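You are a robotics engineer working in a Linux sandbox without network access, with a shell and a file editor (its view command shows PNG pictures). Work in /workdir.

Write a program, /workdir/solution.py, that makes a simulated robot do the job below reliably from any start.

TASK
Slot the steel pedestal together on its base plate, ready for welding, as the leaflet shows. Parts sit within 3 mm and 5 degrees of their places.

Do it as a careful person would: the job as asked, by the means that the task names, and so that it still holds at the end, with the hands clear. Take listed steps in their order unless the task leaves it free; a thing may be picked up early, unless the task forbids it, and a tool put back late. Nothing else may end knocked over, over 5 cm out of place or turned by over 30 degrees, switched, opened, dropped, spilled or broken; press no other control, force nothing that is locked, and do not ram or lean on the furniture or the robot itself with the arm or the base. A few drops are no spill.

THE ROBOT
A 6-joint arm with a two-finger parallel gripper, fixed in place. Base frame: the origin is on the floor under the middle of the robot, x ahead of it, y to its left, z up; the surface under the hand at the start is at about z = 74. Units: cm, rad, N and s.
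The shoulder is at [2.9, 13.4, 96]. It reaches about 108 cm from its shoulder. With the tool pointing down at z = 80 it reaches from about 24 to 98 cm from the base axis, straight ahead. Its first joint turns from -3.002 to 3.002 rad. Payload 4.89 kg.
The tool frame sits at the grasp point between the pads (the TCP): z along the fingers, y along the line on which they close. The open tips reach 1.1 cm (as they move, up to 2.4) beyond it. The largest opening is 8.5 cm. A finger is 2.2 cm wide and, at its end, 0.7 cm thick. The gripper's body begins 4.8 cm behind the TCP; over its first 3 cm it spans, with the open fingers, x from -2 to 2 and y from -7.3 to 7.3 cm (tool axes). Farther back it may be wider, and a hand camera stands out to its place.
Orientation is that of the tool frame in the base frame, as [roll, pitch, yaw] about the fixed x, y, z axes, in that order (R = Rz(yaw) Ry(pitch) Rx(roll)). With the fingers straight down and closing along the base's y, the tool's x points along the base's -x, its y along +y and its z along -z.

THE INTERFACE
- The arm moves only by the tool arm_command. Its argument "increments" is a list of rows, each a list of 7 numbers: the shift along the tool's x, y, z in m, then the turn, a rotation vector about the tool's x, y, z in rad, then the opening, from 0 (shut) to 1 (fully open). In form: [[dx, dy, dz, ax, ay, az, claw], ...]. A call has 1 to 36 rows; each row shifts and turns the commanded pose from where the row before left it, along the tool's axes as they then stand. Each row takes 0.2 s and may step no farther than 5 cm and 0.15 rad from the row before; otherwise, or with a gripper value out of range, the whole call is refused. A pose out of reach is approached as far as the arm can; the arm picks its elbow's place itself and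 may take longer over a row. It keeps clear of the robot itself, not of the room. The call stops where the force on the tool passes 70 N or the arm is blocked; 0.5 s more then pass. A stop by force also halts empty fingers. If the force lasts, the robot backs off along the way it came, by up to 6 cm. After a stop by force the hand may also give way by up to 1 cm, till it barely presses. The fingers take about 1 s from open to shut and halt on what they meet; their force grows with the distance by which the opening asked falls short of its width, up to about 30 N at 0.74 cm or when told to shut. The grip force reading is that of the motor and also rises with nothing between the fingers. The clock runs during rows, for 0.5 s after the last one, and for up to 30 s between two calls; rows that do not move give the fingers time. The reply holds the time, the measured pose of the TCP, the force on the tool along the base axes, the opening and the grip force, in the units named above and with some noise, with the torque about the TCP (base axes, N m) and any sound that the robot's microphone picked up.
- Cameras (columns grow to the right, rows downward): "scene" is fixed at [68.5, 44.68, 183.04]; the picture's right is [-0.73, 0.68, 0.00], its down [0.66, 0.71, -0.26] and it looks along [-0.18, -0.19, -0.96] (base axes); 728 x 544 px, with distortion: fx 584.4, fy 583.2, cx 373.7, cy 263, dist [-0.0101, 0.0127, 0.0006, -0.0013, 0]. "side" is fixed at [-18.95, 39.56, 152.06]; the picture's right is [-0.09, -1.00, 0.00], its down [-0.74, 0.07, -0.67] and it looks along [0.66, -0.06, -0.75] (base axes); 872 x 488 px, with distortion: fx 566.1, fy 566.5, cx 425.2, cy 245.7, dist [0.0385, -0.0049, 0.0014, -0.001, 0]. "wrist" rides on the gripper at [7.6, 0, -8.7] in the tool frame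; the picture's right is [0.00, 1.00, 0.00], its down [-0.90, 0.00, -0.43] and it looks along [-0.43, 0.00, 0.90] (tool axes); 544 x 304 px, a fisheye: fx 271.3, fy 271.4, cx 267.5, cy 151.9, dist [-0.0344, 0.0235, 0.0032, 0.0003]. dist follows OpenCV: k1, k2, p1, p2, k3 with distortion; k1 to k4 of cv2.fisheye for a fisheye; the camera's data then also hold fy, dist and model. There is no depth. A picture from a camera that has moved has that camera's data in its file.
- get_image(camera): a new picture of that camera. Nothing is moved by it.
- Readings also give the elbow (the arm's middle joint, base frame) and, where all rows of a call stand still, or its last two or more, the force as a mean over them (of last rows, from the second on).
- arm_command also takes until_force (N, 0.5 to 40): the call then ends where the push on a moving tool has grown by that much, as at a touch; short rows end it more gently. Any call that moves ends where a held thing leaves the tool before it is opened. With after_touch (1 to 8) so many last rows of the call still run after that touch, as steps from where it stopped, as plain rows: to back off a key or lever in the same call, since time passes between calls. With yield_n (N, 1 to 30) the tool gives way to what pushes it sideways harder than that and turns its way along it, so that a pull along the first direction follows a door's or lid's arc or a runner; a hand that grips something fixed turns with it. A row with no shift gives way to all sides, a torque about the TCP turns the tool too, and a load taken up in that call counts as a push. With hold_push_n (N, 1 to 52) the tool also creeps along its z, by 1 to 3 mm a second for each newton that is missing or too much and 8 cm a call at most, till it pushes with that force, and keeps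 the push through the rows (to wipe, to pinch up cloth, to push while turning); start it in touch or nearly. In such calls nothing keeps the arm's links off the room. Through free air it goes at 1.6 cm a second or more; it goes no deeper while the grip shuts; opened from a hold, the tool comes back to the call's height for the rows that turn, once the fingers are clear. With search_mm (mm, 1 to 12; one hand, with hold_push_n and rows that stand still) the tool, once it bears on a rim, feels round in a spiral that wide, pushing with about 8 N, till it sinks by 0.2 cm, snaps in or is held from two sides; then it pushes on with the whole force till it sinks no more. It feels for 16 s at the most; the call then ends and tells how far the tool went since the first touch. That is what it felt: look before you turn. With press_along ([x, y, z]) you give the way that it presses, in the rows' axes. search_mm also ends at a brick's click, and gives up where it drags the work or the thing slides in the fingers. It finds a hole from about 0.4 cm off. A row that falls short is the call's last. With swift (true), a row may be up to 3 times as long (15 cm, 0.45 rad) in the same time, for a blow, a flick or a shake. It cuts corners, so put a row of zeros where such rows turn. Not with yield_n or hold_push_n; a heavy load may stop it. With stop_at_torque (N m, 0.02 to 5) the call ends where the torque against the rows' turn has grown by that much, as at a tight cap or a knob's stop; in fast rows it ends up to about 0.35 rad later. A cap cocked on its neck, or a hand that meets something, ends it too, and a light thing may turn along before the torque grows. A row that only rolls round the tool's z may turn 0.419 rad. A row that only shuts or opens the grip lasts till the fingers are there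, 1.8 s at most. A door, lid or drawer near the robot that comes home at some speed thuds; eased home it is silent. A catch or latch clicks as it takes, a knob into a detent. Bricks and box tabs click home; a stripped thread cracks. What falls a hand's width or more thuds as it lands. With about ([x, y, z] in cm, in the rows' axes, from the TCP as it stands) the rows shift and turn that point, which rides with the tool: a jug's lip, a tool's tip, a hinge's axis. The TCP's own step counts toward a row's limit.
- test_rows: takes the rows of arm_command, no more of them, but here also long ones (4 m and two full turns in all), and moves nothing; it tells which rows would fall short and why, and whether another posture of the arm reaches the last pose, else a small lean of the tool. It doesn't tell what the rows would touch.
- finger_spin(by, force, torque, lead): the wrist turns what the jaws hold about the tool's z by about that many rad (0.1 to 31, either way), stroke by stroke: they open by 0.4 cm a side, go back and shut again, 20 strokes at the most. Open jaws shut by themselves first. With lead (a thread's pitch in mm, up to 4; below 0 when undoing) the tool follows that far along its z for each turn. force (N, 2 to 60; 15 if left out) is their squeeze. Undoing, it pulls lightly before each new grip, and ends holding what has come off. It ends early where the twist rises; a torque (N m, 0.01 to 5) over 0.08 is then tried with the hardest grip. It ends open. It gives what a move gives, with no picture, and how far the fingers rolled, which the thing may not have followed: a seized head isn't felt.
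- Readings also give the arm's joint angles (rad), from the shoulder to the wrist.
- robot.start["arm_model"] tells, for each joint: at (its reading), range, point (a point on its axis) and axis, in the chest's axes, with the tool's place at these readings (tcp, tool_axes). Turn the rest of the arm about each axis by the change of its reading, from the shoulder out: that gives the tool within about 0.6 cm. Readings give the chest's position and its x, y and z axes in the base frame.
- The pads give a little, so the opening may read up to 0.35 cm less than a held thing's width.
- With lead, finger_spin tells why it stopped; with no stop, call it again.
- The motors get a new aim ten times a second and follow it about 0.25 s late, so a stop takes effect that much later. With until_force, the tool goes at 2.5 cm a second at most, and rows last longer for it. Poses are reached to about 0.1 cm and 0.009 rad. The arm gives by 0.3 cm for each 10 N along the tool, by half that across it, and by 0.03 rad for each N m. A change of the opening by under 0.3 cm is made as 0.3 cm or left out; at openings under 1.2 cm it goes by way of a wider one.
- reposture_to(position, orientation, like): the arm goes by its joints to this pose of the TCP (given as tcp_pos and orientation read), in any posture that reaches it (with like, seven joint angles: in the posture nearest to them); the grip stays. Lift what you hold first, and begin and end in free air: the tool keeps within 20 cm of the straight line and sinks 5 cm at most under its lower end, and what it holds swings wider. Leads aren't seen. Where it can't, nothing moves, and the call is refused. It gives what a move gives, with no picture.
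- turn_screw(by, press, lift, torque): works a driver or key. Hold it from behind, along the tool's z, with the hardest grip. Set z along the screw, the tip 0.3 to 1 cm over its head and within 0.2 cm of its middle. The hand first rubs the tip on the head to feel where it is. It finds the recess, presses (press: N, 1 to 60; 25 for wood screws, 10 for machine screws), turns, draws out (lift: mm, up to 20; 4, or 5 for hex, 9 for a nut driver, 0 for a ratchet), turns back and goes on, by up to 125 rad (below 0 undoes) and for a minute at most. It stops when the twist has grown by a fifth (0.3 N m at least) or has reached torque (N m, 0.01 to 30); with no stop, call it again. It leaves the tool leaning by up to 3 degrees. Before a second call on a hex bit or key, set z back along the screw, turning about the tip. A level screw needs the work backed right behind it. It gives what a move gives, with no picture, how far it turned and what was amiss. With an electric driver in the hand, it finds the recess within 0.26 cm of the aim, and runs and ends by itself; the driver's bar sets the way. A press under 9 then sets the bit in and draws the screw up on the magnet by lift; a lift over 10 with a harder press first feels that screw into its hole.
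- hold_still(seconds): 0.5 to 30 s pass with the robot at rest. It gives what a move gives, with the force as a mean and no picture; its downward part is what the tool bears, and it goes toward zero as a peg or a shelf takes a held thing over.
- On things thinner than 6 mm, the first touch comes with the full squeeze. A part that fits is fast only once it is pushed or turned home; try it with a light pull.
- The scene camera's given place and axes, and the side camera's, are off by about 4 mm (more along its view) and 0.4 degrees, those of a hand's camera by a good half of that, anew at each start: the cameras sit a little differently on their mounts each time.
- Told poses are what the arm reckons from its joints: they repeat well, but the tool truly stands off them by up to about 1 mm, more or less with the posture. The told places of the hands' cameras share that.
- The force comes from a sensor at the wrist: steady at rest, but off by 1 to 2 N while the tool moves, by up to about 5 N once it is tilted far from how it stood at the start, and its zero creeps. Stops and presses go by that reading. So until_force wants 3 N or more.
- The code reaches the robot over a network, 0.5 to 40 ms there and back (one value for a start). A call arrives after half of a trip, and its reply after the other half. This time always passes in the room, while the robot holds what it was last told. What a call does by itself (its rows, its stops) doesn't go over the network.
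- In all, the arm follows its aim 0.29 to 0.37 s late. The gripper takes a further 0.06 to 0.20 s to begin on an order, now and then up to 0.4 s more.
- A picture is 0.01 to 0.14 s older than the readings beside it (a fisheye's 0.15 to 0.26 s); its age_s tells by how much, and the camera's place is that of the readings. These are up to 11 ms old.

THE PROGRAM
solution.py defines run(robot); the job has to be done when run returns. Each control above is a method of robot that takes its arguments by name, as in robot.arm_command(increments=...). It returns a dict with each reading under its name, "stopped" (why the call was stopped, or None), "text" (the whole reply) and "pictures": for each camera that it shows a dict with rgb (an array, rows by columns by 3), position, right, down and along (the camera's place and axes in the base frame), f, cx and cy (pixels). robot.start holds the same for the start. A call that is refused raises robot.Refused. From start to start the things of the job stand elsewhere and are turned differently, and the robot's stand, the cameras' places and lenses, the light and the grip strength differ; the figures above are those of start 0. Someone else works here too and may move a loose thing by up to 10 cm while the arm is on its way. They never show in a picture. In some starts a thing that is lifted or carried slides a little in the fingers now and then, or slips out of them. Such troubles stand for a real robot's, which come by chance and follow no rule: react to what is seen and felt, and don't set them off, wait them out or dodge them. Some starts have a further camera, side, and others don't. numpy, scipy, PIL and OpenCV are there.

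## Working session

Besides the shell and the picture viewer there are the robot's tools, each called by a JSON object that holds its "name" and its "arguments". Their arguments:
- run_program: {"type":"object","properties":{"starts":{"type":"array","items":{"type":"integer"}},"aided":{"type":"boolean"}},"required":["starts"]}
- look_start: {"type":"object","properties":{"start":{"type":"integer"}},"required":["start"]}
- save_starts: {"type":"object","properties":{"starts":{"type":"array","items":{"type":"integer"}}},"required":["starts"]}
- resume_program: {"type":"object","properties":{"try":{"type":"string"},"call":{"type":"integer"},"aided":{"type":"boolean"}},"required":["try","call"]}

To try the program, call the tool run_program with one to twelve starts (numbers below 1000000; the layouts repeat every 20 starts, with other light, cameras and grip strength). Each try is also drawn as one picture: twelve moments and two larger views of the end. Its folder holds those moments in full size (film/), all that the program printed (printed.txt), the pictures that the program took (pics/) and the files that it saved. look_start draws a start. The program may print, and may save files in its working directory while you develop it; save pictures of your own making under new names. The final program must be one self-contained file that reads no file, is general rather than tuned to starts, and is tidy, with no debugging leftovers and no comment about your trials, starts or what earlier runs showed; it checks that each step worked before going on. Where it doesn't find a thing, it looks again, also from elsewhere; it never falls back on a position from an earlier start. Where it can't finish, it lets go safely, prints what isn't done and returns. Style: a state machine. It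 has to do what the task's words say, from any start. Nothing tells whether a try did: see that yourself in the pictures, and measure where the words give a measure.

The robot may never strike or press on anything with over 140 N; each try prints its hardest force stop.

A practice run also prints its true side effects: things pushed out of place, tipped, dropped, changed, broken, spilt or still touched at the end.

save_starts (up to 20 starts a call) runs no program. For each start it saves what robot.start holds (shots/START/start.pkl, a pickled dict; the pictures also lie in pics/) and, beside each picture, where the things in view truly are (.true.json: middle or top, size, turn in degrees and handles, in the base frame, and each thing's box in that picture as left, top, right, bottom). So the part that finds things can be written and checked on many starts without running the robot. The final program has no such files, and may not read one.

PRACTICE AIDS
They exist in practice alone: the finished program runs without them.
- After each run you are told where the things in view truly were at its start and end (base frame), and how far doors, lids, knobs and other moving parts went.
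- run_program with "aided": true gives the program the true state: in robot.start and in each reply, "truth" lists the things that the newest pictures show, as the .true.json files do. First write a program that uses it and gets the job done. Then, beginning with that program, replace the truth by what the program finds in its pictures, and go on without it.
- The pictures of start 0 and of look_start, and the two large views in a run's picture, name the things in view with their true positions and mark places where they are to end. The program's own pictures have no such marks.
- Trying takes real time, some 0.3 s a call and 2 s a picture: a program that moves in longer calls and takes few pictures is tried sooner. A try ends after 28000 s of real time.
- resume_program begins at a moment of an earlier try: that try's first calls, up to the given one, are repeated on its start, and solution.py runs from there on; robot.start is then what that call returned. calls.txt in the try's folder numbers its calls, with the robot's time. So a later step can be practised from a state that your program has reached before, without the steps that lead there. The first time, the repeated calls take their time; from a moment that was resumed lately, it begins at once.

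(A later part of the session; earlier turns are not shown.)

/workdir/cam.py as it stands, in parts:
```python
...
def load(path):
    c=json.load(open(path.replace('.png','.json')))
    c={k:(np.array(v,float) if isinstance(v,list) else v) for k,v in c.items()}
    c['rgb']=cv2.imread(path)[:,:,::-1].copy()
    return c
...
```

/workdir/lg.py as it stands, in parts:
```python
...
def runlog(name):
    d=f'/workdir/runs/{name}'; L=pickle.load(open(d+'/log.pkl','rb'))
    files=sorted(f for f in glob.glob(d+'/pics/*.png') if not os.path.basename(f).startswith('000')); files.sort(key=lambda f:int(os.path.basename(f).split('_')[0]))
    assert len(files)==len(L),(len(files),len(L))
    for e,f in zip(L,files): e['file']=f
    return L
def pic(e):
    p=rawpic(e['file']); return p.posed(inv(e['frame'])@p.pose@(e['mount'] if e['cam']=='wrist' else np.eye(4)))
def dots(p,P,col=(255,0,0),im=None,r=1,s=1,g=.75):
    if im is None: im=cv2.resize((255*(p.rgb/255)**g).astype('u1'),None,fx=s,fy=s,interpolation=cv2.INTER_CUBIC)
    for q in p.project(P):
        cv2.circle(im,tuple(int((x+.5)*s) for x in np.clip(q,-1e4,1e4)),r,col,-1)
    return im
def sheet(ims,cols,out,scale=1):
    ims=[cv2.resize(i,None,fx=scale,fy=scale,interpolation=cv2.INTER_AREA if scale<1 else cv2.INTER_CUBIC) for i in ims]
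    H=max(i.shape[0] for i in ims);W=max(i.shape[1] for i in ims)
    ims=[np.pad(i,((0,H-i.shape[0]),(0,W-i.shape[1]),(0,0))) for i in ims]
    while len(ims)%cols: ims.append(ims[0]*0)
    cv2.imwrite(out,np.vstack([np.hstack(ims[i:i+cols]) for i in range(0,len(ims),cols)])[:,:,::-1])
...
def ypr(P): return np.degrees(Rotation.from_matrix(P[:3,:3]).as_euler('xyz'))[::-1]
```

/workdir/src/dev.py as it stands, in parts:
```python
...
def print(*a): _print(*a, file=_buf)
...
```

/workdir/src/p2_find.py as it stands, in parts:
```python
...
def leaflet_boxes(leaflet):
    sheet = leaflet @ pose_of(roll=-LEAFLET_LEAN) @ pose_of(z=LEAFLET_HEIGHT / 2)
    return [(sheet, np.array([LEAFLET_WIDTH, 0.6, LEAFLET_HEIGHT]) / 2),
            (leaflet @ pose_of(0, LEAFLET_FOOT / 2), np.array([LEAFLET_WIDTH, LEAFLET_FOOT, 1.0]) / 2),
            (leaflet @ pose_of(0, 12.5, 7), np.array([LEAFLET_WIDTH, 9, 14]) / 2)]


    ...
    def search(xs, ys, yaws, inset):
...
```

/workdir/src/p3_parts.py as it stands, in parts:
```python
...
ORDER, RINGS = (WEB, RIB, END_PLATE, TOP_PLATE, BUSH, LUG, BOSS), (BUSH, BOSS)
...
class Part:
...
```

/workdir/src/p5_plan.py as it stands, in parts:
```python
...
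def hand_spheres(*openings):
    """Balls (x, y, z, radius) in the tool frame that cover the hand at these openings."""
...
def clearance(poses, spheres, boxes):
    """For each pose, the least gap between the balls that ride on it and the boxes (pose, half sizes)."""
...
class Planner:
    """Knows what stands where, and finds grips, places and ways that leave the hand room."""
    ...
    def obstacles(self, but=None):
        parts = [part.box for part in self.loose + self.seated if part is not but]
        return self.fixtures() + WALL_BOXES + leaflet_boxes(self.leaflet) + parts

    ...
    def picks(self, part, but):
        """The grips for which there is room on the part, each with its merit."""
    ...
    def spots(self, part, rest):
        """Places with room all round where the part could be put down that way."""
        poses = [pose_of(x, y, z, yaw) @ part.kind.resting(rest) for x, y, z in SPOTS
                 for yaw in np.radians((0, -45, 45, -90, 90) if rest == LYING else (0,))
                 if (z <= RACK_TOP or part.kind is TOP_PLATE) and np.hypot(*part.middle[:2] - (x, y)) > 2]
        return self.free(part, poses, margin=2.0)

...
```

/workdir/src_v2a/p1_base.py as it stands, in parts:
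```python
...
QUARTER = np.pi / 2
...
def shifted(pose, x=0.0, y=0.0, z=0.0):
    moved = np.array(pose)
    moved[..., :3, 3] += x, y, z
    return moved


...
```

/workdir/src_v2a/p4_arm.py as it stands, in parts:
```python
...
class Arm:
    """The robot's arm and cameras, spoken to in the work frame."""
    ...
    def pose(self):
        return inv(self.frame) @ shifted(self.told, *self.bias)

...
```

```bash
cd /workdir && python3 sm.py 018_start13 | cut -c1-200 | head -40; sed -n 380,470p runs/018_start13/full.txt | cut -c1-200
```

```text
##### 018_start13 w1 w24(sl2.83)[0.06,-0.38]FAIL w1 r1 r1 r1 p1 p1 p1 b1 b1 | scans 21 exam 35 base [] maxF 12.6 left ['lifting lug', 'lifting lug', 'corner boss', 'corner b
  99 NOTE injected drop of long web at row 3/15
  133 == put_aside long web call 200 t=321.4 w=0.39
  144   found long web [-3.81, -10.58, 0.2] [179.7, -0.0, 90.0] err [-0.05, 0.07, -0.01] tilt 90
  145   plan shove lean 0 w 0 to [-8.81, -10.55, 0.2] roll 90.0
  159   found long web [-8.57, -10.56, 0.2] [179.8, 0.0, 90.0] err [-0.11, 0.05, -0.01] tilt 90
  160   plan  lean 0 w 5 to [32.5, -9.4, 3.1] roll 90.0
  176   found long web [32.44, -9.28, 3.1] [180.0, -0.0, 90.0] err [-0.1, 0.06, -0.01] tilt 90
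  177   plan scoop lean 90 w 0.4 to [0.0, -2.0, 3.3] roll 0.0
  233 NOTE injected drop of cross rib at row 11/19
  241   found cross rib [10.87, 0.83, 3.5] [49.8, -0.0, -0.0] err [-0.1, 0.05, -0.01] tilt 0
  242   plan  lean 0 w 0.4 to [0.0, -0.0, 3.5] roll 0.0
  387 NOTE injected drop of lifting lug at row 10/18
  561 NOTE search aborted
     plan ('lifting lug [-24.0, -11.5, 2.8] ypr [0.0, 0.0, 0.0]', ('', 'pick', '[-24.0, -11.5, 4.1] lean 0 twist -80', 'w', 0.4, 'tips', [0.0, 0.0, -2.99], 'to', 'lifting lug [-7.0, 0.0, 7.9] ypr [-90
== approach lifting lug call 459 t=789.7 w=3.36
   [461] pic wrist tcp [-23.92, -11.4, 8.64] TRUE-exp [-0.02, 0.06, -0.01] at [-24.02, -11.44, 2.79] yaw -45.0 tilt 0
     fit_edges ([0.135, -0.015, -0.0, -0.002, 0.0, 0.0], 1.0)
== grasp lifting lug call 461 t=794.5 w=1.89
   [465] t=800.3 5 at [-24.05, -11.52, 4.13] F [0.1, -0.1, 0.6] M [0.03, 0.03, 0.01] w 1.89 | None
== carry lifting lug call 467 t=803.4 w=0.39
NOTE injected drop of lifting lug at row 10/18
   [469] t=808.4  at [-12.19, -3.58, 12.93] F [-1.3, 0.6, -0.2] M [-0.07, -0.19, 0.0] w 0.0 | r 1: the held thing left the tool
trouble: stopped in row 1: the held thing left the tool
== recover lifting lug call 469 t=808.4 w=0.0
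== examine  call 471 t=811.4 w=0.99 lead 1.00 [-12.2, -3.6, 0.7]
   [473] pic wrist tcp [-14.09, -4.98, 13.96] 
   [475] pic wrist tcp [-12.2, -5.92, 14.02] 
   [477] pic wrist tcp [-10.4, -5.0, 13.92] 
     find ('lifting lug', [-12.2, -3.6, 0.7], None, 'TRUE-exp [12.01, -17.39, 2.69] at [-0.18, -20.97, 1.49] yaw 85.0 tilt 90')
== examine  call 477 t=819.8 w=8.52 lead 1.00 [-24.0, -11.5, 0.9]
   [479] pic wrist tcp [-25.83, -12.91, 14.23] 
   [481] pic wrist tcp [-24.0, -13.78, 14.24] 
   [483] pic wrist tcp [-22.24, -12.95, 14.22] 
     find ('lifting lug', [-24.0, -11.5, 0.9], None, 'TRUE-exp [-8.08, 0.06, 3.79] at [-32.08, -11.44, 2.79] yaw -45.0 tilt 0')
== scan  call 483 t=831.3 w=8.52 lead 0.61 [-20.0, 5.0, 0.7]
   [485] pic wrist tcp [-19.98, 0.11, 18.1] 
     sightings ('lifting lug', [(0.57, [-12.0, -5.0], 0.0), (0.56, [-11.0, 5.0], 1.6), (0.46, [-10.0, -6.0], 1.6), (0.43, [-12.0, 4.0], 0.0), (0.42, [-12.0, 3.0], 0.0)])
== scan  call 485 t=836.5 w=8.52 lead 0.61 [-20.0, -13.0, 0.7]
   [487] pic wrist tcp [-20.03, -17.9, 18.1] 
     sightings ('lifting lug', [(0.65, [-12.0, -7.0], 0.0), (0.45, [-10.0, -6.0], 1.6), (0.34, [-33.0, -7.0], 0.0), (0.33, [-32.0, -6.0], 1.6), (0.3, [-20.0, -15.0], 0.0)])
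== examine  call 487 t=839.0 w=8.52 lead 0.65 [-12.5, -7.3, 0.7]
   [489] pic wrist tcp [-14.31, -8.73, 13.98] 
   [491] pic wrist tcp [-12.57, -9.59, 13.98] 
   [493] pic wrist tcp [-10.75, -8.78, 14.0] 
     find ('lifting lug', [-12.5, -7.3, 0.7], None, 'TRUE-exp [12.32, -13.67, 2.69] at [-0.18, -20.97, 1.49] yaw 85.0 tilt 90')
== scan  call 493 t=846.7 w=8.52 lead 0.61 [0.0, 0.0, 3.5]
   [495] pic wrist tcp [-0.08, -4.86, 20.9] 
     sightings ('lifting lug', [(0.51, [-9.0, -6.0], 0.0), (0.5, [-9.0, -6.0], 1.6), (0.47, [9.0, -6.0], 1.6), (0.46, [9.0, 1.0], 0.0), (0.45, [9.0, 2.0], 0.0)])
== scan  call 495 t=852.2 w=8.52 lead 0.60 [0.0, 0.0, 6.2]
   [497] pic wrist tcp [-0.05, -4.86, 23.63] 
     sightings ('lifting lug', [(0.76, [0.0, -5.0], 0.0), (0.74, [-4.0, -6.0], 0.0), (0.67, [4.0, -6.0], 0.0), (0.54, [-8.0, -6.0], 1.6), (0.53, [8.0, -6.0], 1.6)])
== examine  call 497 t=853.8 w=8.52 lead 0.76 [0.0, -5.4, 6.2]
   [499] pic wrist tcp [-1.84, -6.87, 19.52] 
   [501] pic wrist tcp [-0.04, -7.66, 19.51] 
   [503] pic wrist tcp [1.76, -6.82, 19.5] 
     find ('lifting lug', [0.0, -5.4, 6.2], None, 'TRUE-exp [-0.18, -15.57, -2.81] at [-0.18, -20.97, 1.49] yaw 85.0 tilt 90')
== examine  call 503 t=861.5 w=8.52 lead 0.74 [-4.5, -5.6, 6.2]
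   [505] pic wrist tcp [-6.36, -6.98, 19.51] 
   [507] pic wrist tcp [-4.63, -7.84, 19.5] 
   [509] pic wrist tcp [-2.76, -6.99, 19.45] 
     find ('lifting lug', [-4.5, -5.6, 6.2], None, 'TRUE-exp [4.32, -15.42, -2.81] at [-0.18, -20.97, 1.49] yaw 85.0 tilt 90')
== examine  call 509 t=872.6 w=8.52 lead 0.67 [4.5, -5.6, 6.2]
   [511] pic wrist tcp [2.72, -6.98, 19.5] 
   [513] pic wrist tcp [4.51, -7.85, 19.45] 
   [515] pic wrist tcp [6.25, -6.98, 19.49] 
     find ('lifting lug', [4.5, -5.6, 6.2], None, 'TRUE-exp [-4.68, -15.42, -2.81] at [-0.18, -20.97, 1.49] yaw 85.0 tilt 90')
== scan  call 515 t=883.9 w=8.52 lead 0.59 [2.0, 5.0, 0.7]
   [517] pic wrist tcp [1.96, 0.07, 18.07] 
     sightings ('lifting lug', [(0.48, [-10.0, -6.0], 1.6), (0.47, [12.0, 9.0], 0.0), (0.46, [12.0, 10.0], 0.0), (0.44, [11.0, 3.0], 0.0), (0.43, [11.0, 4.0], 0.0)])
== scan  call 517 t=888.7 w=8.52 lead 0.59 [2.0, -13.0, 0.7]
   [519] pic wrist tcp [1.91, -17.87, 18.08] 
     sightings ('lifting lug', [(0.49, [10.0, -6.0], 1.6), (0.43, [12.0, -8.0], 0.0), (0.4, [11.0, -7.0], 0.0), (0.39, [12.0, -6.0], 0.0), (0.37, [11.0, -8.0], 0.0)])
== scan  call 519 t=891.2 w=8.52 lead 0.59 [-28.0, 0.0, 6.4]
   [521] pic wrist tcp [-28.05, -4.9, 23.78] 
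     sightings ('lifting lug', [(0.62, [-16.0, -6.0], 0.0), (0.57, [-16.0, -5.0], 0.0), (0.53, [-16.0, -1.0], 0.0), (0.51, [-31.0, -12.0], 0.0), (0.49, [-16.0, 1.0], 0.0)])
== examine  call 521 t=895.2 w=8.52 lead 0.62 [-16.0, -6.3, 6.4]
   [523] pic wrist tcp [-17.85, -7.71, 19.67] 
   [525] pic wrist tcp [-16.07, -8.58, 19.65] 
   [527] pic wrist tcp [-14.28, -7.78, 19.69] 
     find ('lifting lug', [-16.0, -6.3, 6.4], None, 'TRUE-exp [-16.08, -5.14, -1.71] at [-32.08, -11.44, 2.79] yaw -45.0 tilt 0')
== examine  call 527 t=903.0 w=8.52 lead 0.57 [-12.5, -5.4, 0.7]
   [529] pic wrist tcp [-14.34, -6.79, 13.89] 
   [531] pic wrist tcp [-12.59, -7.64, 13.88] 
   [533] pic wrist tcp [-10.79, -6.79, 13.93] 
     find ('lifting lug', [-12.5, -5.4, 0.7], None, 'TRUE-exp [12.32, -15.62, 2.69] at [-0.18, -20.97, 1.49] yaw 85.0 tilt 90')
== scan  call 533 t=914.7 w=8.52 lead 0.56 [-20.0, 21.0, 0.7]
   [535] pic wrist tcp [-20.03, 16.11, 18.02] 
     sightings ('lifting lug', [(0.35, [-22.0, 14.0], 0.0), (0.35, [-23.0, 17.0], 0.0), (0.33, [-33.0, 27.0], 0.0), (0.33, [-25.0, 22.0], 0.0), (0.33, [-23.0, 18.0], 0.0)])
== examine  call 535 t=920.4 w=8.52 lead 0.56 [-10.6, 5.4, 0.7]
   [537] pic wrist tcp [-12.41, 3.98, 13.9] 
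   [539] pic wrist tcp [-10.59, 3.14, 13.92] 
   [541] pic wrist tcp [-8.81, 4.0, 13.94] 
     find ('lifting lug', [-10.6, 5.4, 0.7], None, 'TRUE-exp [-21.53, -16.89, 3.99] at [-32.08, -11.44, 2.79] yaw -45.0 tilt 0')
== scan  call 541 t=928.3 w=8.52 lead 0.56 [2.0, 21.0, 0.7]
   [543] pic wrist tcp [1.92, 16.13, 18.09] 
     sightings ('lifting lug', [(0.17, [5.0, 8.0], 0.0)])
== scan  call 543 t=934.0 w=8.52 lead 0.55 [-40.0, 5.0, 0.7]
   [545] pic wrist tcp [-40.07, 0.0, 18.08] 
     sightings ('lifting lug', [(0.7, [-39.0, 1.0], 0.0), (0.59, [-39.0, -7.0], 0.0), (0.54, [-39.0, 5.0], 0.0), (0.51, [-39.0, -6.0], 0.0), (0.35, [-39.0, -4.0], 0.0)])
== examine  call 545 t=938.3 w=8.52 lead 0.70 [-38.6, 1.2, 0.7]
   [547] pic wrist tcp [-40.48, -0.23, 13.9] 
   [549] pic wrist tcp [-38.68, -1.08, 13.93] 
   [551] pic wrist tcp [-36.93, -0.21, 13.9] 
     find ('lifting lug', [-38.6, 1.2, 0.7], None, 'TRUE-exp [6.57, -12.69, 3.99] at [-32.08, -11.44, 2.79] yaw -45.0 tilt 0')
```

```bash
cd /workdir && python3 sm.py 018_start8 | cut -c1-200 | head -40; python3 sm.py 018_start6 | cut -c1-200 | tail -12; ls runs/018_start8; ls runs/018_start8/film
```

```text
##### 018_start8 w24(sl2.9)[-0.25,0.37]FAIL w22[0.17,-0.0] w1 r1 | scans 32 exam 29 base [] maxF 9.3 left ['cross rib', 'cross rib', 'end plate', 'end plate', 't
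  73 NOTE injected drop of long web at row 4/14
  107 == put_aside long web call 167 t=275.6 w=0.4
  126   found long web [-6.88, -11.53, 0.2] [179.5, -0.0, 90.0] err [0.05, -0.08, -0.05] tilt 90
  127   plan  lean 0 w 5 to [32.5, -9.4, 3.1] roll 90.0
  143   found long web [32.52, -9.27, 3.1] [-179.8, 0.0, 90.0] err [-0.04, -0.11, -0.05] tilt 90
  144   plan scoop lean 90 w 0.4 to [0.0, -2.0, 3.3] roll 0.0
  200 NOTE injected drop of long web at row 4/13
  221   found long web [-19.67, 3.83, 1.6] [7.5, 0.0, 90.0] err [0.11, -0.15, -0.05] tilt 90
  222   plan  lean 0 w 5 to [26.5, -12.6, 3.1] roll 90.0
  238   found long web [26.46, -12.66, 3.1] [-0.3, -0.0, 90.0] err [0.01, -0.04, -0.05] tilt 90
  239   plan scoop lean 90 w 0.4 to [0.0, 2.0, 3.3] roll 0.0
  293 NOTE injected drop of cross rib at row 10/19
  301   found cross rib [11.24, 0.88, 3.5] [48.2, 0.0, -0.0] err [0.04, -0.06, -0.05] tilt 0
  302   plan  lean 0 w 0.4 to [0.0, -0.0, 3.5] roll 0.0
  309 NOTE injected drop of cross rib at row 4/12
  317   found cross rib [10.83, 0.54, 3.55] [-127.9, -0.2, 14.0] err [-0.41, 0.28, -0.1] tilt 0
  318   plan  lean 14 w 0.4 to [-0.0, 0.0, 3.5] roll 0.0
  325 NOTE injected drop of cross rib at row 8/11
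  477 NOTE search aborted
  315   plan shove lean 0 w 0 to [4.89, -11.5, 0.25] roll 0.0
  329   found top plate [4.75, -11.52, 0.25] [0.0, 0.0, 0.0] err [0.09, -0.01, -0.07] tilt 0
  330   plan  lean 0 w 5.6 to [0.0, 0.0, 6.25] roll 0.0
  475 NOTE injected drop of corner boss at row 16/23
  531   found corner boss [-2.15, 13.97, 1.25] [-4.6, -0.0, -180.0] err [0.11, 0.02, -0.07] tilt 180
  532   NO PLAN
  533   plan  lean 0 w 2.0 to [10.3, -5.2, 1.35] roll 0.0
  541   found corner boss [14.34, -0.64, 1.25] [0.0, 0.0, -0.0] err [0.04, -0.06, -0.07] tilt 0
  542   plan  lean 0 w 2.0 to [10.3, -5.2, 1.35] roll 0.0
  549 NOTE injected drop of corner boss at row 6/9
  557   found corner boss [10.8, -4.81, 2.25] [-0.4, 0.0, 0.0] err [0.04, 0.01, -0.07] tilt 0
  558   plan  lean 0 w 2.0 to [10.3, -5.2, 1.35] roll 0.0
calls.txt
film
film.png
full.txt
log.pkl
pics
printed.txt
snaps.pkl
solution.py
00_0s.png
01_38s.png
02_86s.png
03_132s.png
04_186s.png
05_258s.png
06_407s.png
07_558s.png
08_701s.png
09_825s.png
10_1036s.png
11_1167s.png
```

```bash
cd /workdir && cat > q9.py <<'E'
import re,glob,collections
import numpy as np
S=collections.defaultdict(list)
for f in sorted(glob.glob('runs/01[2-8]_*/full.txt')):
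    L=open(f).read().split('\n'); kind=None
    for i,l in enumerate(L):
        if l.startswith('== release'): kind=' '.join(l.split()[2:4])
        if l.startswith('== inspect'):
            for m in L[i+1:i+4]:
                g=re.search(r'fit_edges \((\[.*\]), ([\d.]+)\)',m)
                if g: S[kind].append((float(g[2]),f,i)); break
for k,v in S.items():
    a=np.array([x[0] for x in v]); print(k,len(a),np.round(np.percentile(a,[0,5,25,50,100]),2),sorted(v)[:3])
E
python3 q9.py
```

```text
long web 43 [0.07 0.52 0.82 0.85 0.91] [(0.07, 'runs/016_start14/full.txt', 104), (0.11, 'runs/017_start14/full.txt', 100), (0.52, 'runs/017_start14/full.txt', 309)]
cross rib 46 [0.78 0.85 0.88 0.91 0.99] [(0.78, 'runs/018_start10/full.txt', 267), (0.85, 'runs/012_start7/full.txt', 185), (0.85, 'runs/017_start14/full.txt', 390)]
end plate 29 [0.36 0.86 1.   1.   1.  ] [(0.36, 'runs/018_start5/full.txt', 395), (0.82, 'runs/018_start3/full.txt', 228), (0.93, 'runs/018_start13/full.txt', 317)]
top plate 14 [0.73 0.77 0.8  0.83 0.86] [(0.73, 'runs/018_start3/full.txt', 327), (0.79, 'runs/018_start13/full.txt', 337), (0.79, 'runs/018_start6/full.txt', 346)]
wide bush 28 [0.68 0.72 0.78 0.82 1.  ] [(0.68, 'runs/017_start14/full.txt', 525), (0.72, 'runs/013_start11/full.txt', 345), (0.72, 'runs/017_start9/full.txt', 491)]
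lifting lug 25 [0.59 0.61 0.75 0.78 1.  ] [(0.59, 'runs/013_start11/full.txt', 385), (0.59, 'runs/018_start6/full.txt', 423), (0.69, 'runs/013_start108/full.txt', 346)]
corner boss 51 [0.22 0.7  0.86 0.91 1.  ] [(0.22, 'runs/018_start5/full.txt', 888), (0.62, 'runs/017_start14/full.txt', 582), (0.69, 'runs/013_start12/full.txt', 414)]
```

```bash
cd /workdir && sed -n 322,400p runs/018_start8/full.txt | grep -v "pic wrist" | cut -c1-200; cat > q10.py <<'E'
exec(open('lg.py').read())
L={e['n']:e for e in runlog('018_start13')}
ims=[dots(pic(L[519]),np.array([[-0.18,-20.97,1.49]]),s=1.4,r=2)]
L=runlog('018_start8'); 
import re
T=open('runs/018_start8/full.txt').read().split('\n')
ns=[int(re.search(r'\[(\d+)\]',l)[1]) for l in T[325:340] if 'pic wrist' in l][:3]
L={e['n']:e for e in L}
ims+=[dots(pic(L[n]),np.zeros((0,3)),s=1.4) for n in ns]
sheet(ims,2,'v/a.png')
E
python3 q10.py
```

```text
== grasp cross rib call 465 t=814.5 w=1.93
   [470] t=821.5 5 at [10.23, 0.99, 6.77] F [-0.1, -0.3, -0.1] M [0.03, -0.01, 0.03] w 1.93 | None
== carry cross rib call 472 t=824.9 w=0.4
NOTE injected drop of cross rib at row 8/11
   [474] t=829.7  at [0.0, 0.03, 14.99] F [0.3, -0.3, -0.2] M [0.05, 0.03, 0.0] w 0.0 | r 1: the held thing left the tool
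trouble: stopped in row 1: the held thing left the tool
== recover cross rib call 474 t=829.7 w=0.0
== examine  call 476 t=832.9 w=1.01 lead 1.00 [0.0, 0.0, 0.7]
     find ('cross rib', [0.0, 0.0, 0.7], None, 'TRUE-exp [5.54, -0.12, 5.25] at [5.55, -0.1, 3.45] yaw 45.0 tilt 0')
== examine  call 482 t=840.6 w=8.51 lead 1.00 [10.8, 0.5, 1.1]
     find ('cross rib', [10.8, 0.5, 1.1], None, 'TRUE-exp [-5.29, -0.64, 4.89] at [5.55, -0.1, 3.45] yaw 45.0 tilt 0')
== scan  call 488 t=856.8 w=8.51 lead 0.64 [0.0, 0.0, 3.5]
     sightings ('cross rib', [(0.4, [9.0, -2.0], 0.0), (0.4, [9.0, 2.0], 0.0), (0.38, [-9.0, -2.0], 0.0), (0.37, [9.0, -1.0], 0.0), (0.36, [-9.0, -0.0], 0.0)])
== scan  call 490 t=865.9 w=8.51 lead 0.63 [2.0, 5.0, 0.7]
     sightings ('cross rib', [(0.4, [10.0, -0.0], 0.0), (0.39, [-10.0, -0.0], 0.0), (0.35, [10.0, -2.0], 0.0), (0.33, [0.0, 1.0], 0.0), (0.33, [10.0, -2.0], 1.6)])
== scan  call 492 t=868.2 w=8.51 lead 0.63 [0.0, 0.0, 6.2]
     sightings ('cross rib', [(0.53, [1.0, -2.0], 0.0), (0.47, [5.0, -3.0], 0.0), (0.46, [5.0, -4.0], 0.0), (0.45, [1.0, -4.0], 0.0), (0.42, [8.0, -4.0], 0.0)])
== scan  call 494 t=870.8 w=8.51 lead 0.61 [2.0, -13.0, 0.7]
     sightings ('cross rib', [(0.31, [-8.0, -3.0], 0.0), (0.29, [7.0, -20.0], 1.6), (0.29, [10.0, -3.0], 0.0), (0.29, [8.0, -5.0], 1.6), (0.29, [5.0, -5.0], 1.6)])
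== scan  call 496 t=873.7 w=8.51 lead 0.58 [-20.0, 5.0, 0.7]
     sightings ('cross rib', [(0.36, [-13.0, -0.0], 0.0), (0.31, [-15.0, -1.0], 1.6), (0.31, [-15.0, 1.0], 1.6), (0.3, [-15.0, -2.0], 1.6), (0.3, [-10.0, -1.0], 1.6)])
== scan  call 498 t=877.4 w=8.51 lead 0.58 [2.0, 21.0, 0.7]
     sightings ('cross rib', [(0.34, [14.0, 24.0], 0.0), (0.34, [13.0, 22.0], 0.0), (0.33, [14.0, 25.0], 0.0), (0.26, [11.0, 20.0], 0.0), (0.26, [12.0, 21.0], 0.0)])
== scan  call 500 t=881.1 w=8.51 lead 0.57 [-20.0, -13.0, 0.7]
     sightings ('cross rib', [(0.39, [-13.0, -2.0], 0.0), (0.35, [-13.0, -4.0], 0.0), (0.33, [-18.0, -3.0], 0.0), (0.32, [-18.0, -6.0], 0.0), (0.31, [-15.0, -3.0], 1.6)])
== scan  call 502 t=885.7 w=8.51 lead 0.57 [24.0, 5.0, 0.7]
     sightings ('cross rib', [(0.38, [13.0, -0.0], 0.0), (0.34, [13.0, -2.0], 0.0), (0.34, [13.0, 1.0], 0.0), (0.31, [13.0, 4.0], 0.0), (0.27, [13.0, 2.0], 0.0)])
== scan  call 504 t=890.8 w=8.51 lead 0.57 [24.5, 2.0, 5.4]
     sightings ('cross rib', [(0.41, [15.0, -3.0], 0.0), (0.36, [26.0, 4.0], 0.0), (0.33, [34.0, 5.0], 0.0), (0.33, [24.0, 4.0], 0.0), (0.33, [15.0, 4.0], 0.0)])
== scan  call 506 t=893.4 w=8.51 lead 0.56 [24.0, -13.0, 0.7]
     sightings ('cross rib', [(0.33, [13.0, -3.0], 0.0), (0.3, [36.0, -13.0], 1.6), (0.28, [15.0, -1.0], 1.6), (0.28, [33.0, -18.0], 1.6), (0.28, [29.0, -20.0], 1.6)])
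== scan  call 508 t=896.5 w=8.51 lead 0.55 [-28.0, 0.0, 6.4]
     sightings ('cross rib', [(0.43, [-16.0, -4.0], 0.0), (0.31, [-24.0, -7.0], 0.0), (0.31, [-16.0, -1.0], 0.0), (0.31, [-23.0, -7.0], 0.0), (0.31, [-16.0, -6.0], 0.0)])
== scan  call 510 t=902.4 w=8.51 lead 0.55 [-20.0, 21.0, 0.7]
     sightings ('cross rib', [(0.15, [-22.0, 12.0], 1.6), (0.15, [-20.0, 12.0], 1.6)])
== scan  call 512 t=906.0 w=8.51 lead 0.54 [29.5, -11.0, 2.9]
     sightings ('cross rib', [(0.36, [20.0, -7.0], 0.0), (0.35, [39.0, -6.0], 0.0), (0.35, [39.0, -2.0], 0.0), (0.34, [40.0, -2.0], 0.0), (0.33, [34.0, -11.0], 1.6)])
== scan  call 514 t=911.9 w=8.51 lead 0.54 [24.0, 21.0, 0.7]
     sightings ('cross rib', [(0.34, [12.0, 22.0], 0.0), (0.33, [13.0, 19.0], 0.0), (0.32, [12.0, 20.0], 0.0), (0.27, [13.0, 30.0], 0.0), (0.27, [13.0, 17.0], 0.0)])
== examine  call 516 t=916.1 w=8.51 lead 0.53 [0.8, -2.2, 6.2]
     find ('cross rib', [0.8, -2.2, 6.2], None, 'TRUE-exp [0.27, 2.16, 2.25] at [1.02, -0.09, 5.95] yaw 48.0 tilt 8')
== scan  call 522 t=925.4 w=8.51 lead 0.52 [-40.0, 5.0, 0.7]
     sightings ('cross rib', [(0.41, [-39.0, -3.0], 0.0), (0.33, [-39.0, 2.0], 0.0), (0.26, [-49.0, 9.0], 0.0), (0.25, [-39.0, 4.0], 0.0), (0.25, [-39.0, -7.0], 0.0)])
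== scan  call 524 t=936.9 w=8.51 lead 0.51 [-40.0, -13.0, 0.7]
     sightings ('cross rib', [(0.54, [-39.0, -3.0], 0.0), (0.52, [-39.0, -1.0], 0.0), (0.49, [-39.0, -10.0], 0.0), (0.47, [-39.0, -6.0], 0.0), (0.38, [-39.0, -13.0], 0.0)])
== examine  call 526 t=939.9 w=8.51 lead 0.54 [-38.8, -3.1, 0.7]
     find ('cross rib', [-38.8, -3.1, 0.7], None, 'TRUE-exp [39.82, 3.01, 7.75] at [1.02, -0.09, 5.95] yaw 48.0 tilt 8')
== examine  call 532 t=948.8 w=8.51 lead 0.52 [-38.8, -0.6, 0.7]
```

View /workdir/v/a.png

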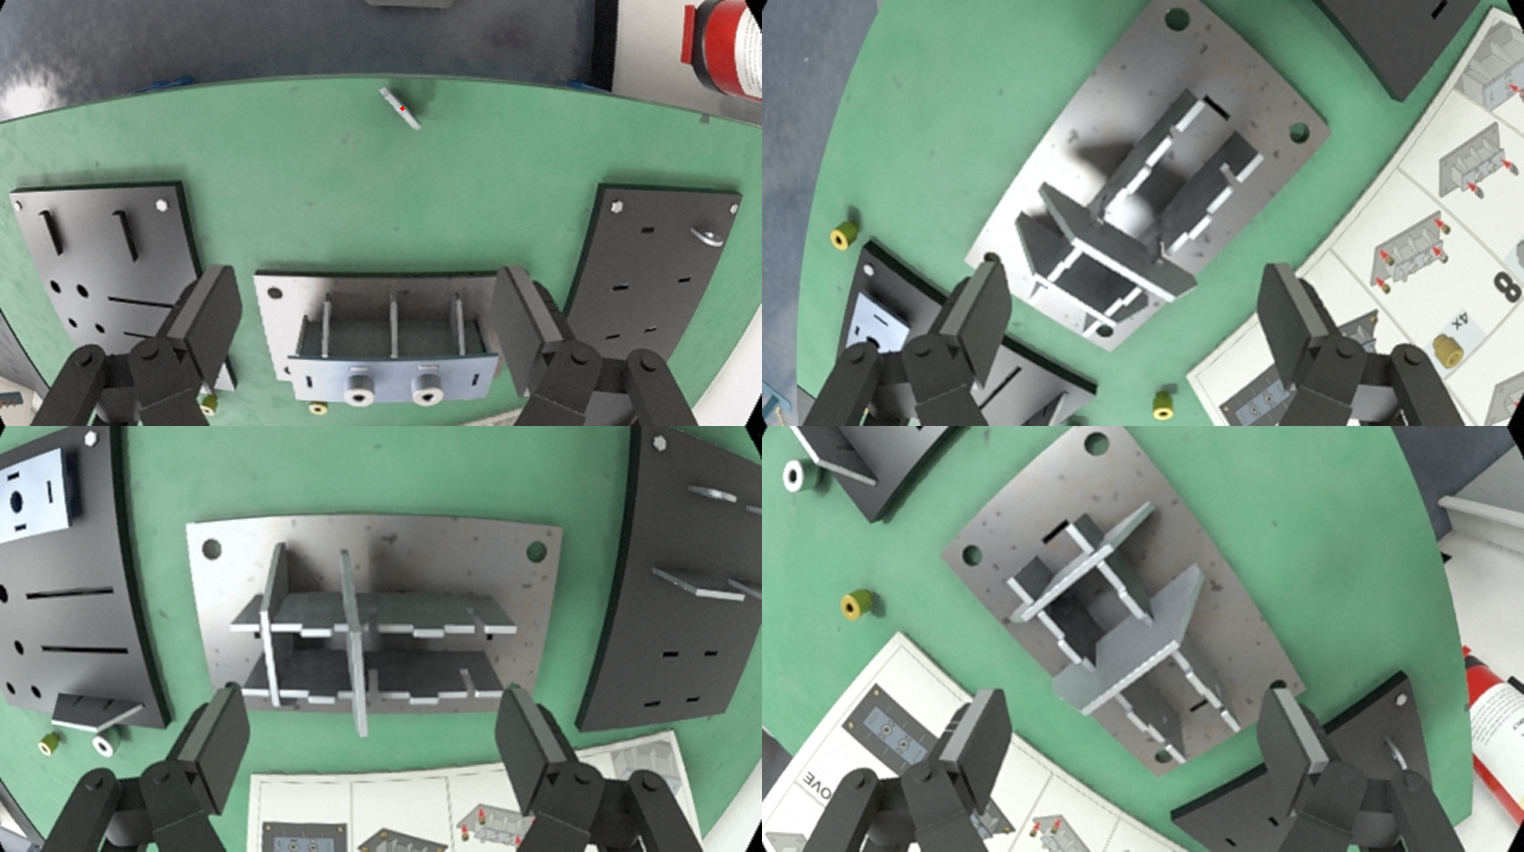

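```bash
cd /workdir && cat t7.py; sed -n 528,534p runs/018_start6/full.txt | cut -c1-250; grep -n find_leaflet runs/018_start6/full.txt; cat > q11.py <<'E'
exec(open('lg.py').read())
S=pickle.load(open('runs/018_start6/snaps.pkl','rb'))
s=[s for s in S if any(abs(np.array(p)[1,3]-13.97)<.5 and k==6 for k,p in s['loose'])][0]
class R:
    start=dict(tcp_pos=[50,20,100],orientation=[3.14,0,3.14],width=8.5,pictures={})
A=Arm(R); A.frame=np.array(s['frame']); A.can_visit=lambda *a:True
W=Planner(A); pl=lambda ps:[Part(ORDER[k],np.array(p)) for k,p in ps]
W.leaflet,W.base=np.array(s['leaflet']),np.array(s['base']); W.loose,W.empty,W.seated=pl(s['loose']),pl(s['empty']),pl(s['seated'])
p=W.loose[0]; print(p.middle,W.leaflet[:3,3],ypr(W.leaflet))
pk=W.picks(p,p); print([(round(m,2),g.tips[:3,3],g.tips[2,2]) for m,g in pk])
print(len(W.spots(p,p.rest)),len(W.spots(p,QUARTER)))
for g in p.kind.grips:
    h=p.pose@p.kind.turns@g.hand
    if (-h[:,2,2]).max()>.6: 
        sp=hand_spheres(g.opening,g.width); h=shifted(h,z=.2)
        print(g.tips[:3,3],round(-h[0,2,2],2),np.minimum(clearance(h,sp,W.obstacles(p)),clearance(h,sp,leaflet_boxes(W.leaflet))-1).max().round(2),clearance(h,sp,W.obstacles(p)).max().round(2))
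E
python3 q11.py
```

```text
# offline: random flat drops of each plate kind at its stage; follow the plans till the part is seated
exec(open('t6.py').read().split("def margin")[0])
def stage(W,kind,done):
    while W.empty[0].kind is not kind or done>0:
        done-=W.empty[0].kind is kind
        s=W.empty.pop(0); W.seated.append(s); W.loose.remove(next(p for p in W.loose if p.kind is s.kind))
def trial(i):
    rng=np.random.default_rng(i); s=i%20; W=layout(s); kind=KINDS[(i//20)%len(KINDS)]; stage(W,kind,rng.integers(len(kind.seats)))
    part=next(p for p in W.loose if p.kind is kind); plan=W.plan(part)
    W.arm.aim=shifted(part.pose@plan.grip.hand,z=2); W.arm.opening=0
    R=W.route(shifted(plan.goal.pose@plan.grip.hand,z=(5.1 if part.kind in(RIB,END_PLATE) else part.kind.depth)+3.2),0,part,inv(plan.grip.hand))
    for _ in range(300):
        xy=R[rng.integers(len(R)),:2,3]+rng.normal(0,2.5,2); rest=rng.choice(kind.rests[1:] or kind.rests)
        p=Part(kind,pose_of(*xy,20,rng.uniform(0,7))@kind.resting(rest)); p=p.moved(z=W.support(p)-20)
        if clearance(shifted(p.pose[None],z=.1),part_spheres(kind),W.obstacles(part))[0]>0.05: break
    else: return None
    part.pose=p.pose; out=[f'{i} s{s} {kind.name} {p.middle.round(1)} {ypr(p.pose)[0]:.0f}']; t=time.time()
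    for step in range(6):
        plan=W.plan(part)
        if not plan: out.append('NO PLAN'); return False,out
        out.append(f'{plan.means}>{plan.goal.middle.round(0).astype(int)}')
        try:
            hand=scoop_poses(part,plan.grip)[0] if plan.means=='scoop' else part.pose@plan.grip.hand
            W.arm.aim=hand_at(*part.middle[:2],15,QUARTER); W.arm.opening=plan.grip.opening; W.route(hand@pose_of(z=-4.5),TRAVEL)
        except Trouble: out.append('NO ROUTE'); return False,out
        if plan.goal in W.empty: return True,out+[f'{time.time()-t:.1f}s']
        part.pose=plan.goal.pose
    return False,out+['LOOP']
KINDS=[ORDER[int(c)] for c in (sys.argv[2] if len(sys.argv)>2 else '0123456')]
if __name__=='__main__':
    import collections; C=collections.Counter()
    for r in Pool(2).imap(trial,range(int(sys.argv[1]))):
        if r:
            k=' '.join(r[1][0].split()[2:4]); C[k,r[0],'shove' in ' '.join(r[1])]+=1
            if not r[0] or len(sys.argv)>3: print(*r[1])
    print(sorted(C.items()))
   [572] pic wrist tcp [-3.78, 12.35, 13.56] 
   [574] pic wrist tcp [-1.9, 11.47, 13.6] 
   [576] pic wrist tcp [-0.15, 12.35, 13.57] 
     find ('corner boss', [-1.9, 13.8, 0.7], 'corner boss [-2.15, 13.97, 1.25] ypr [-4.6, -0.0, -180.0]', 'TRUE-exp [0.11, 0.02, -0.07] at [-2.04, 13.99, 1.18] yaw -174.0 tilt 180')
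     plan ('corner boss [-2.15, 13.97, 1.25] ypr [-4.6, -0.0, -180.0]', None)
     plan ('corner boss [14.54, -1.22, 1.25] ypr [-0.1, 0.0, -0.0]', ('', 'pick', '[14.5, -1.2, 3.5] lean 0 twist 28', 'w', 2.0, 'tips', [0.0, 0.0, -1.35], 'to', 'corner boss [10.3, -5.2, 1.35] ypr [-50.0, 0.0, 0.0]', '[10.3, -5.2, 3.6] lean 0 twist 
== approach corner boss call 577 t=1013.3 w=8.53
6:     find_leaflet ([-13.8, 20.6, 0.0], [-17.0, 0.0, 0.0], 0.39)
[36.317 14.151  1.25 ] [-14.008  19.449  -0.022] [-16.953   0.      0.   ]
[(np.float64(0.8), array([ 0.  ,  0.  , -1.35]), np.float64(-1.0)), (np.float64(0.3), array([ 0.321,  0.383, -1.35 ]), np.float64(-1.0)), (np.float64(0.3), array([-0.321, -0.383, -1.35 ]), np.float64(-1.0)), (np.float64(0.8), array([ 0.  ,  0.  , -1.35]), np.float64(-1.0)), (np.float64(0.3), array([ 0.321,  0.383, -1.35 ]), np.float64(-1.0)), (np.float64(0.3), array([-0.321, -0.383, -1.35 ]), np.float64(-1.0)), (np.float64(0.08), array([ 0.  ,  0.  , -1.05]), np.float64(-1.0)), (np.float64(-0.42), array([ 0.321,  0.383, -1.05 ]), np.float64(-1.0)), (np.float64(-0.42), array([-0.321, -0.383, -1.05 ]), np.float64(-1.0)), (np.float64(0.08), array([ 0.  ,  0.  , -1.05]), np.float64(-1.0)), (np.float64(-0.42), array([ 0.321,  0.383, -1.05 ]), np.float64(-1.0)), (np.float64(-0.42), array([-0.321, -0.383, -1.05 ]), np.float64(-1.0)), (np.float64(-0.52), array([ 0. ,  0. , -0.8]), np.float64(-1.0)), (np.float64(-1.02), array([ 0.321,  0.383, -0.8  ]), np.float64(-1.0)), (np.float64(-1.02), array([-0.321, -0.383, -0.8  ]), np.float64(-1.0)), (np.float64(-0.52), array([ 0. ,  0. , -0.8]), np.float64(-1.0)), (np.float64(-1.02), array([ 0.321,  0.383, -0.8  ]), np.float64(-1.0)), (np.float64(-1.02), array([-0.321, -0.383, -0.8  ]), np.float64(-1.0)), (np.float64(0.2), array([-0.199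, -0.238, -1.003]), np.float64(-0.9553364891256062)), (np.float64(0.4), array([ 0.147,  0.175, -1.127]), np.float64(-0.9800665778412415)), (np.float64(-0.0), array([ 0.238,  0.283, -0.875]), np.float64(-0.9210609940028851)), (np.float64(-0.26), array([ 0.075, -0.027, -1.4  ]), np.float64(-0.7071067811865474)), (np.float64(-0.19), array([-0.079,  0.014, -1.4  ]), np.float64(-0.7071067811865475))]
2 8
[ 0.    0.   -1.35] 1.0 1.35 1.35
[ 0.5   0.   -1.35] 1.0 1.35 1.35
[-0.5   0.   -1.35] 1.0 1.35 1.35
[ 0.    0.   -1.35] 1.0 1.35 1.35
[-0.5  -0.   -1.35] 1.0 1.35 1.35
[ 0.5   0.   -1.35] 1.0 1.35 1.35
[ 0.    0.   -1.05] 1.0 1.65 1.65
[ 0.5   0.   -1.05] 1.0 1.65 1.65
[-0.5   0.   -1.05] 1.0 1.65 1.65
[ 0.    0.   -1.05] 1.0 1.65 1.65
[-0.5  -0.   -1.05] 1.0 1.65 1.65
[ 0.5   0.   -1.05] 1.0 1.65 1.65
[ 0.   0.  -0.8] 1.0 1.9 1.9
[ 0.5  0.  -0.8] 1.0 1.9 1.9
[-0.5  0.  -0.8] 1.0 1.9 1.9
[ 0.   0.  -0.8] 1.0 1.9 1.9
[-0.5 -0.  -0.8] 1.0 1.9 1.9
[ 0.5  0.  -0.8] 1.0 1.9 1.9
[-0.31   0.    -1.003] 0.96 1.46 1.46
[ 0.228  0.    -1.127] 0.98 1.42 1.42
[ 0.37   0.    -0.875] 0.92 1.51 1.51
[ 0.08  0.   -1.4 ] 0.71 0.67 0.67
[ 0.08  0.   -1.4 ] 0.71 0.67 0.67
```

```bash
cd /workdir && sed -i 's/if any(abs(np.array(p)\[1,3\]-13.97)<.5 and k==6/if any(norm(np.array(p)[:2,3]-(-2.15,13.97))<.5 and k==6/' q11.py && sed -i 's/^pk=W.picks(p,p); print(.*/pk=W.picks(p,p); print(len(pk))/' q11.py && python3 q11.py; nproc
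```

```text
[-2.154 13.97   1.25 ] [-14.008  19.449  -0.022] [-16.953   0.      0.   ]
0
5 25
[ 0.   0.  -0.3] 1.0 -0.37 0.5
[-0.5  0.  -0.3] 1.0 -0.8 0.2
[ 0.5  0.  -0.3] 1.0 0.07 0.5
[ 0.   0.  -0.3] 1.0 -0.37 0.5
[ 0.5 -0.  -0.3] 1.0 -0.8 0.2
[-0.5  0.  -0.3] 1.0 0.07 0.5
[ 0.08  0.   -0.88] 0.71 -0.19 0.45
[ 0.08  0.   -0.88] 0.71 -0.19 0.45
2
```

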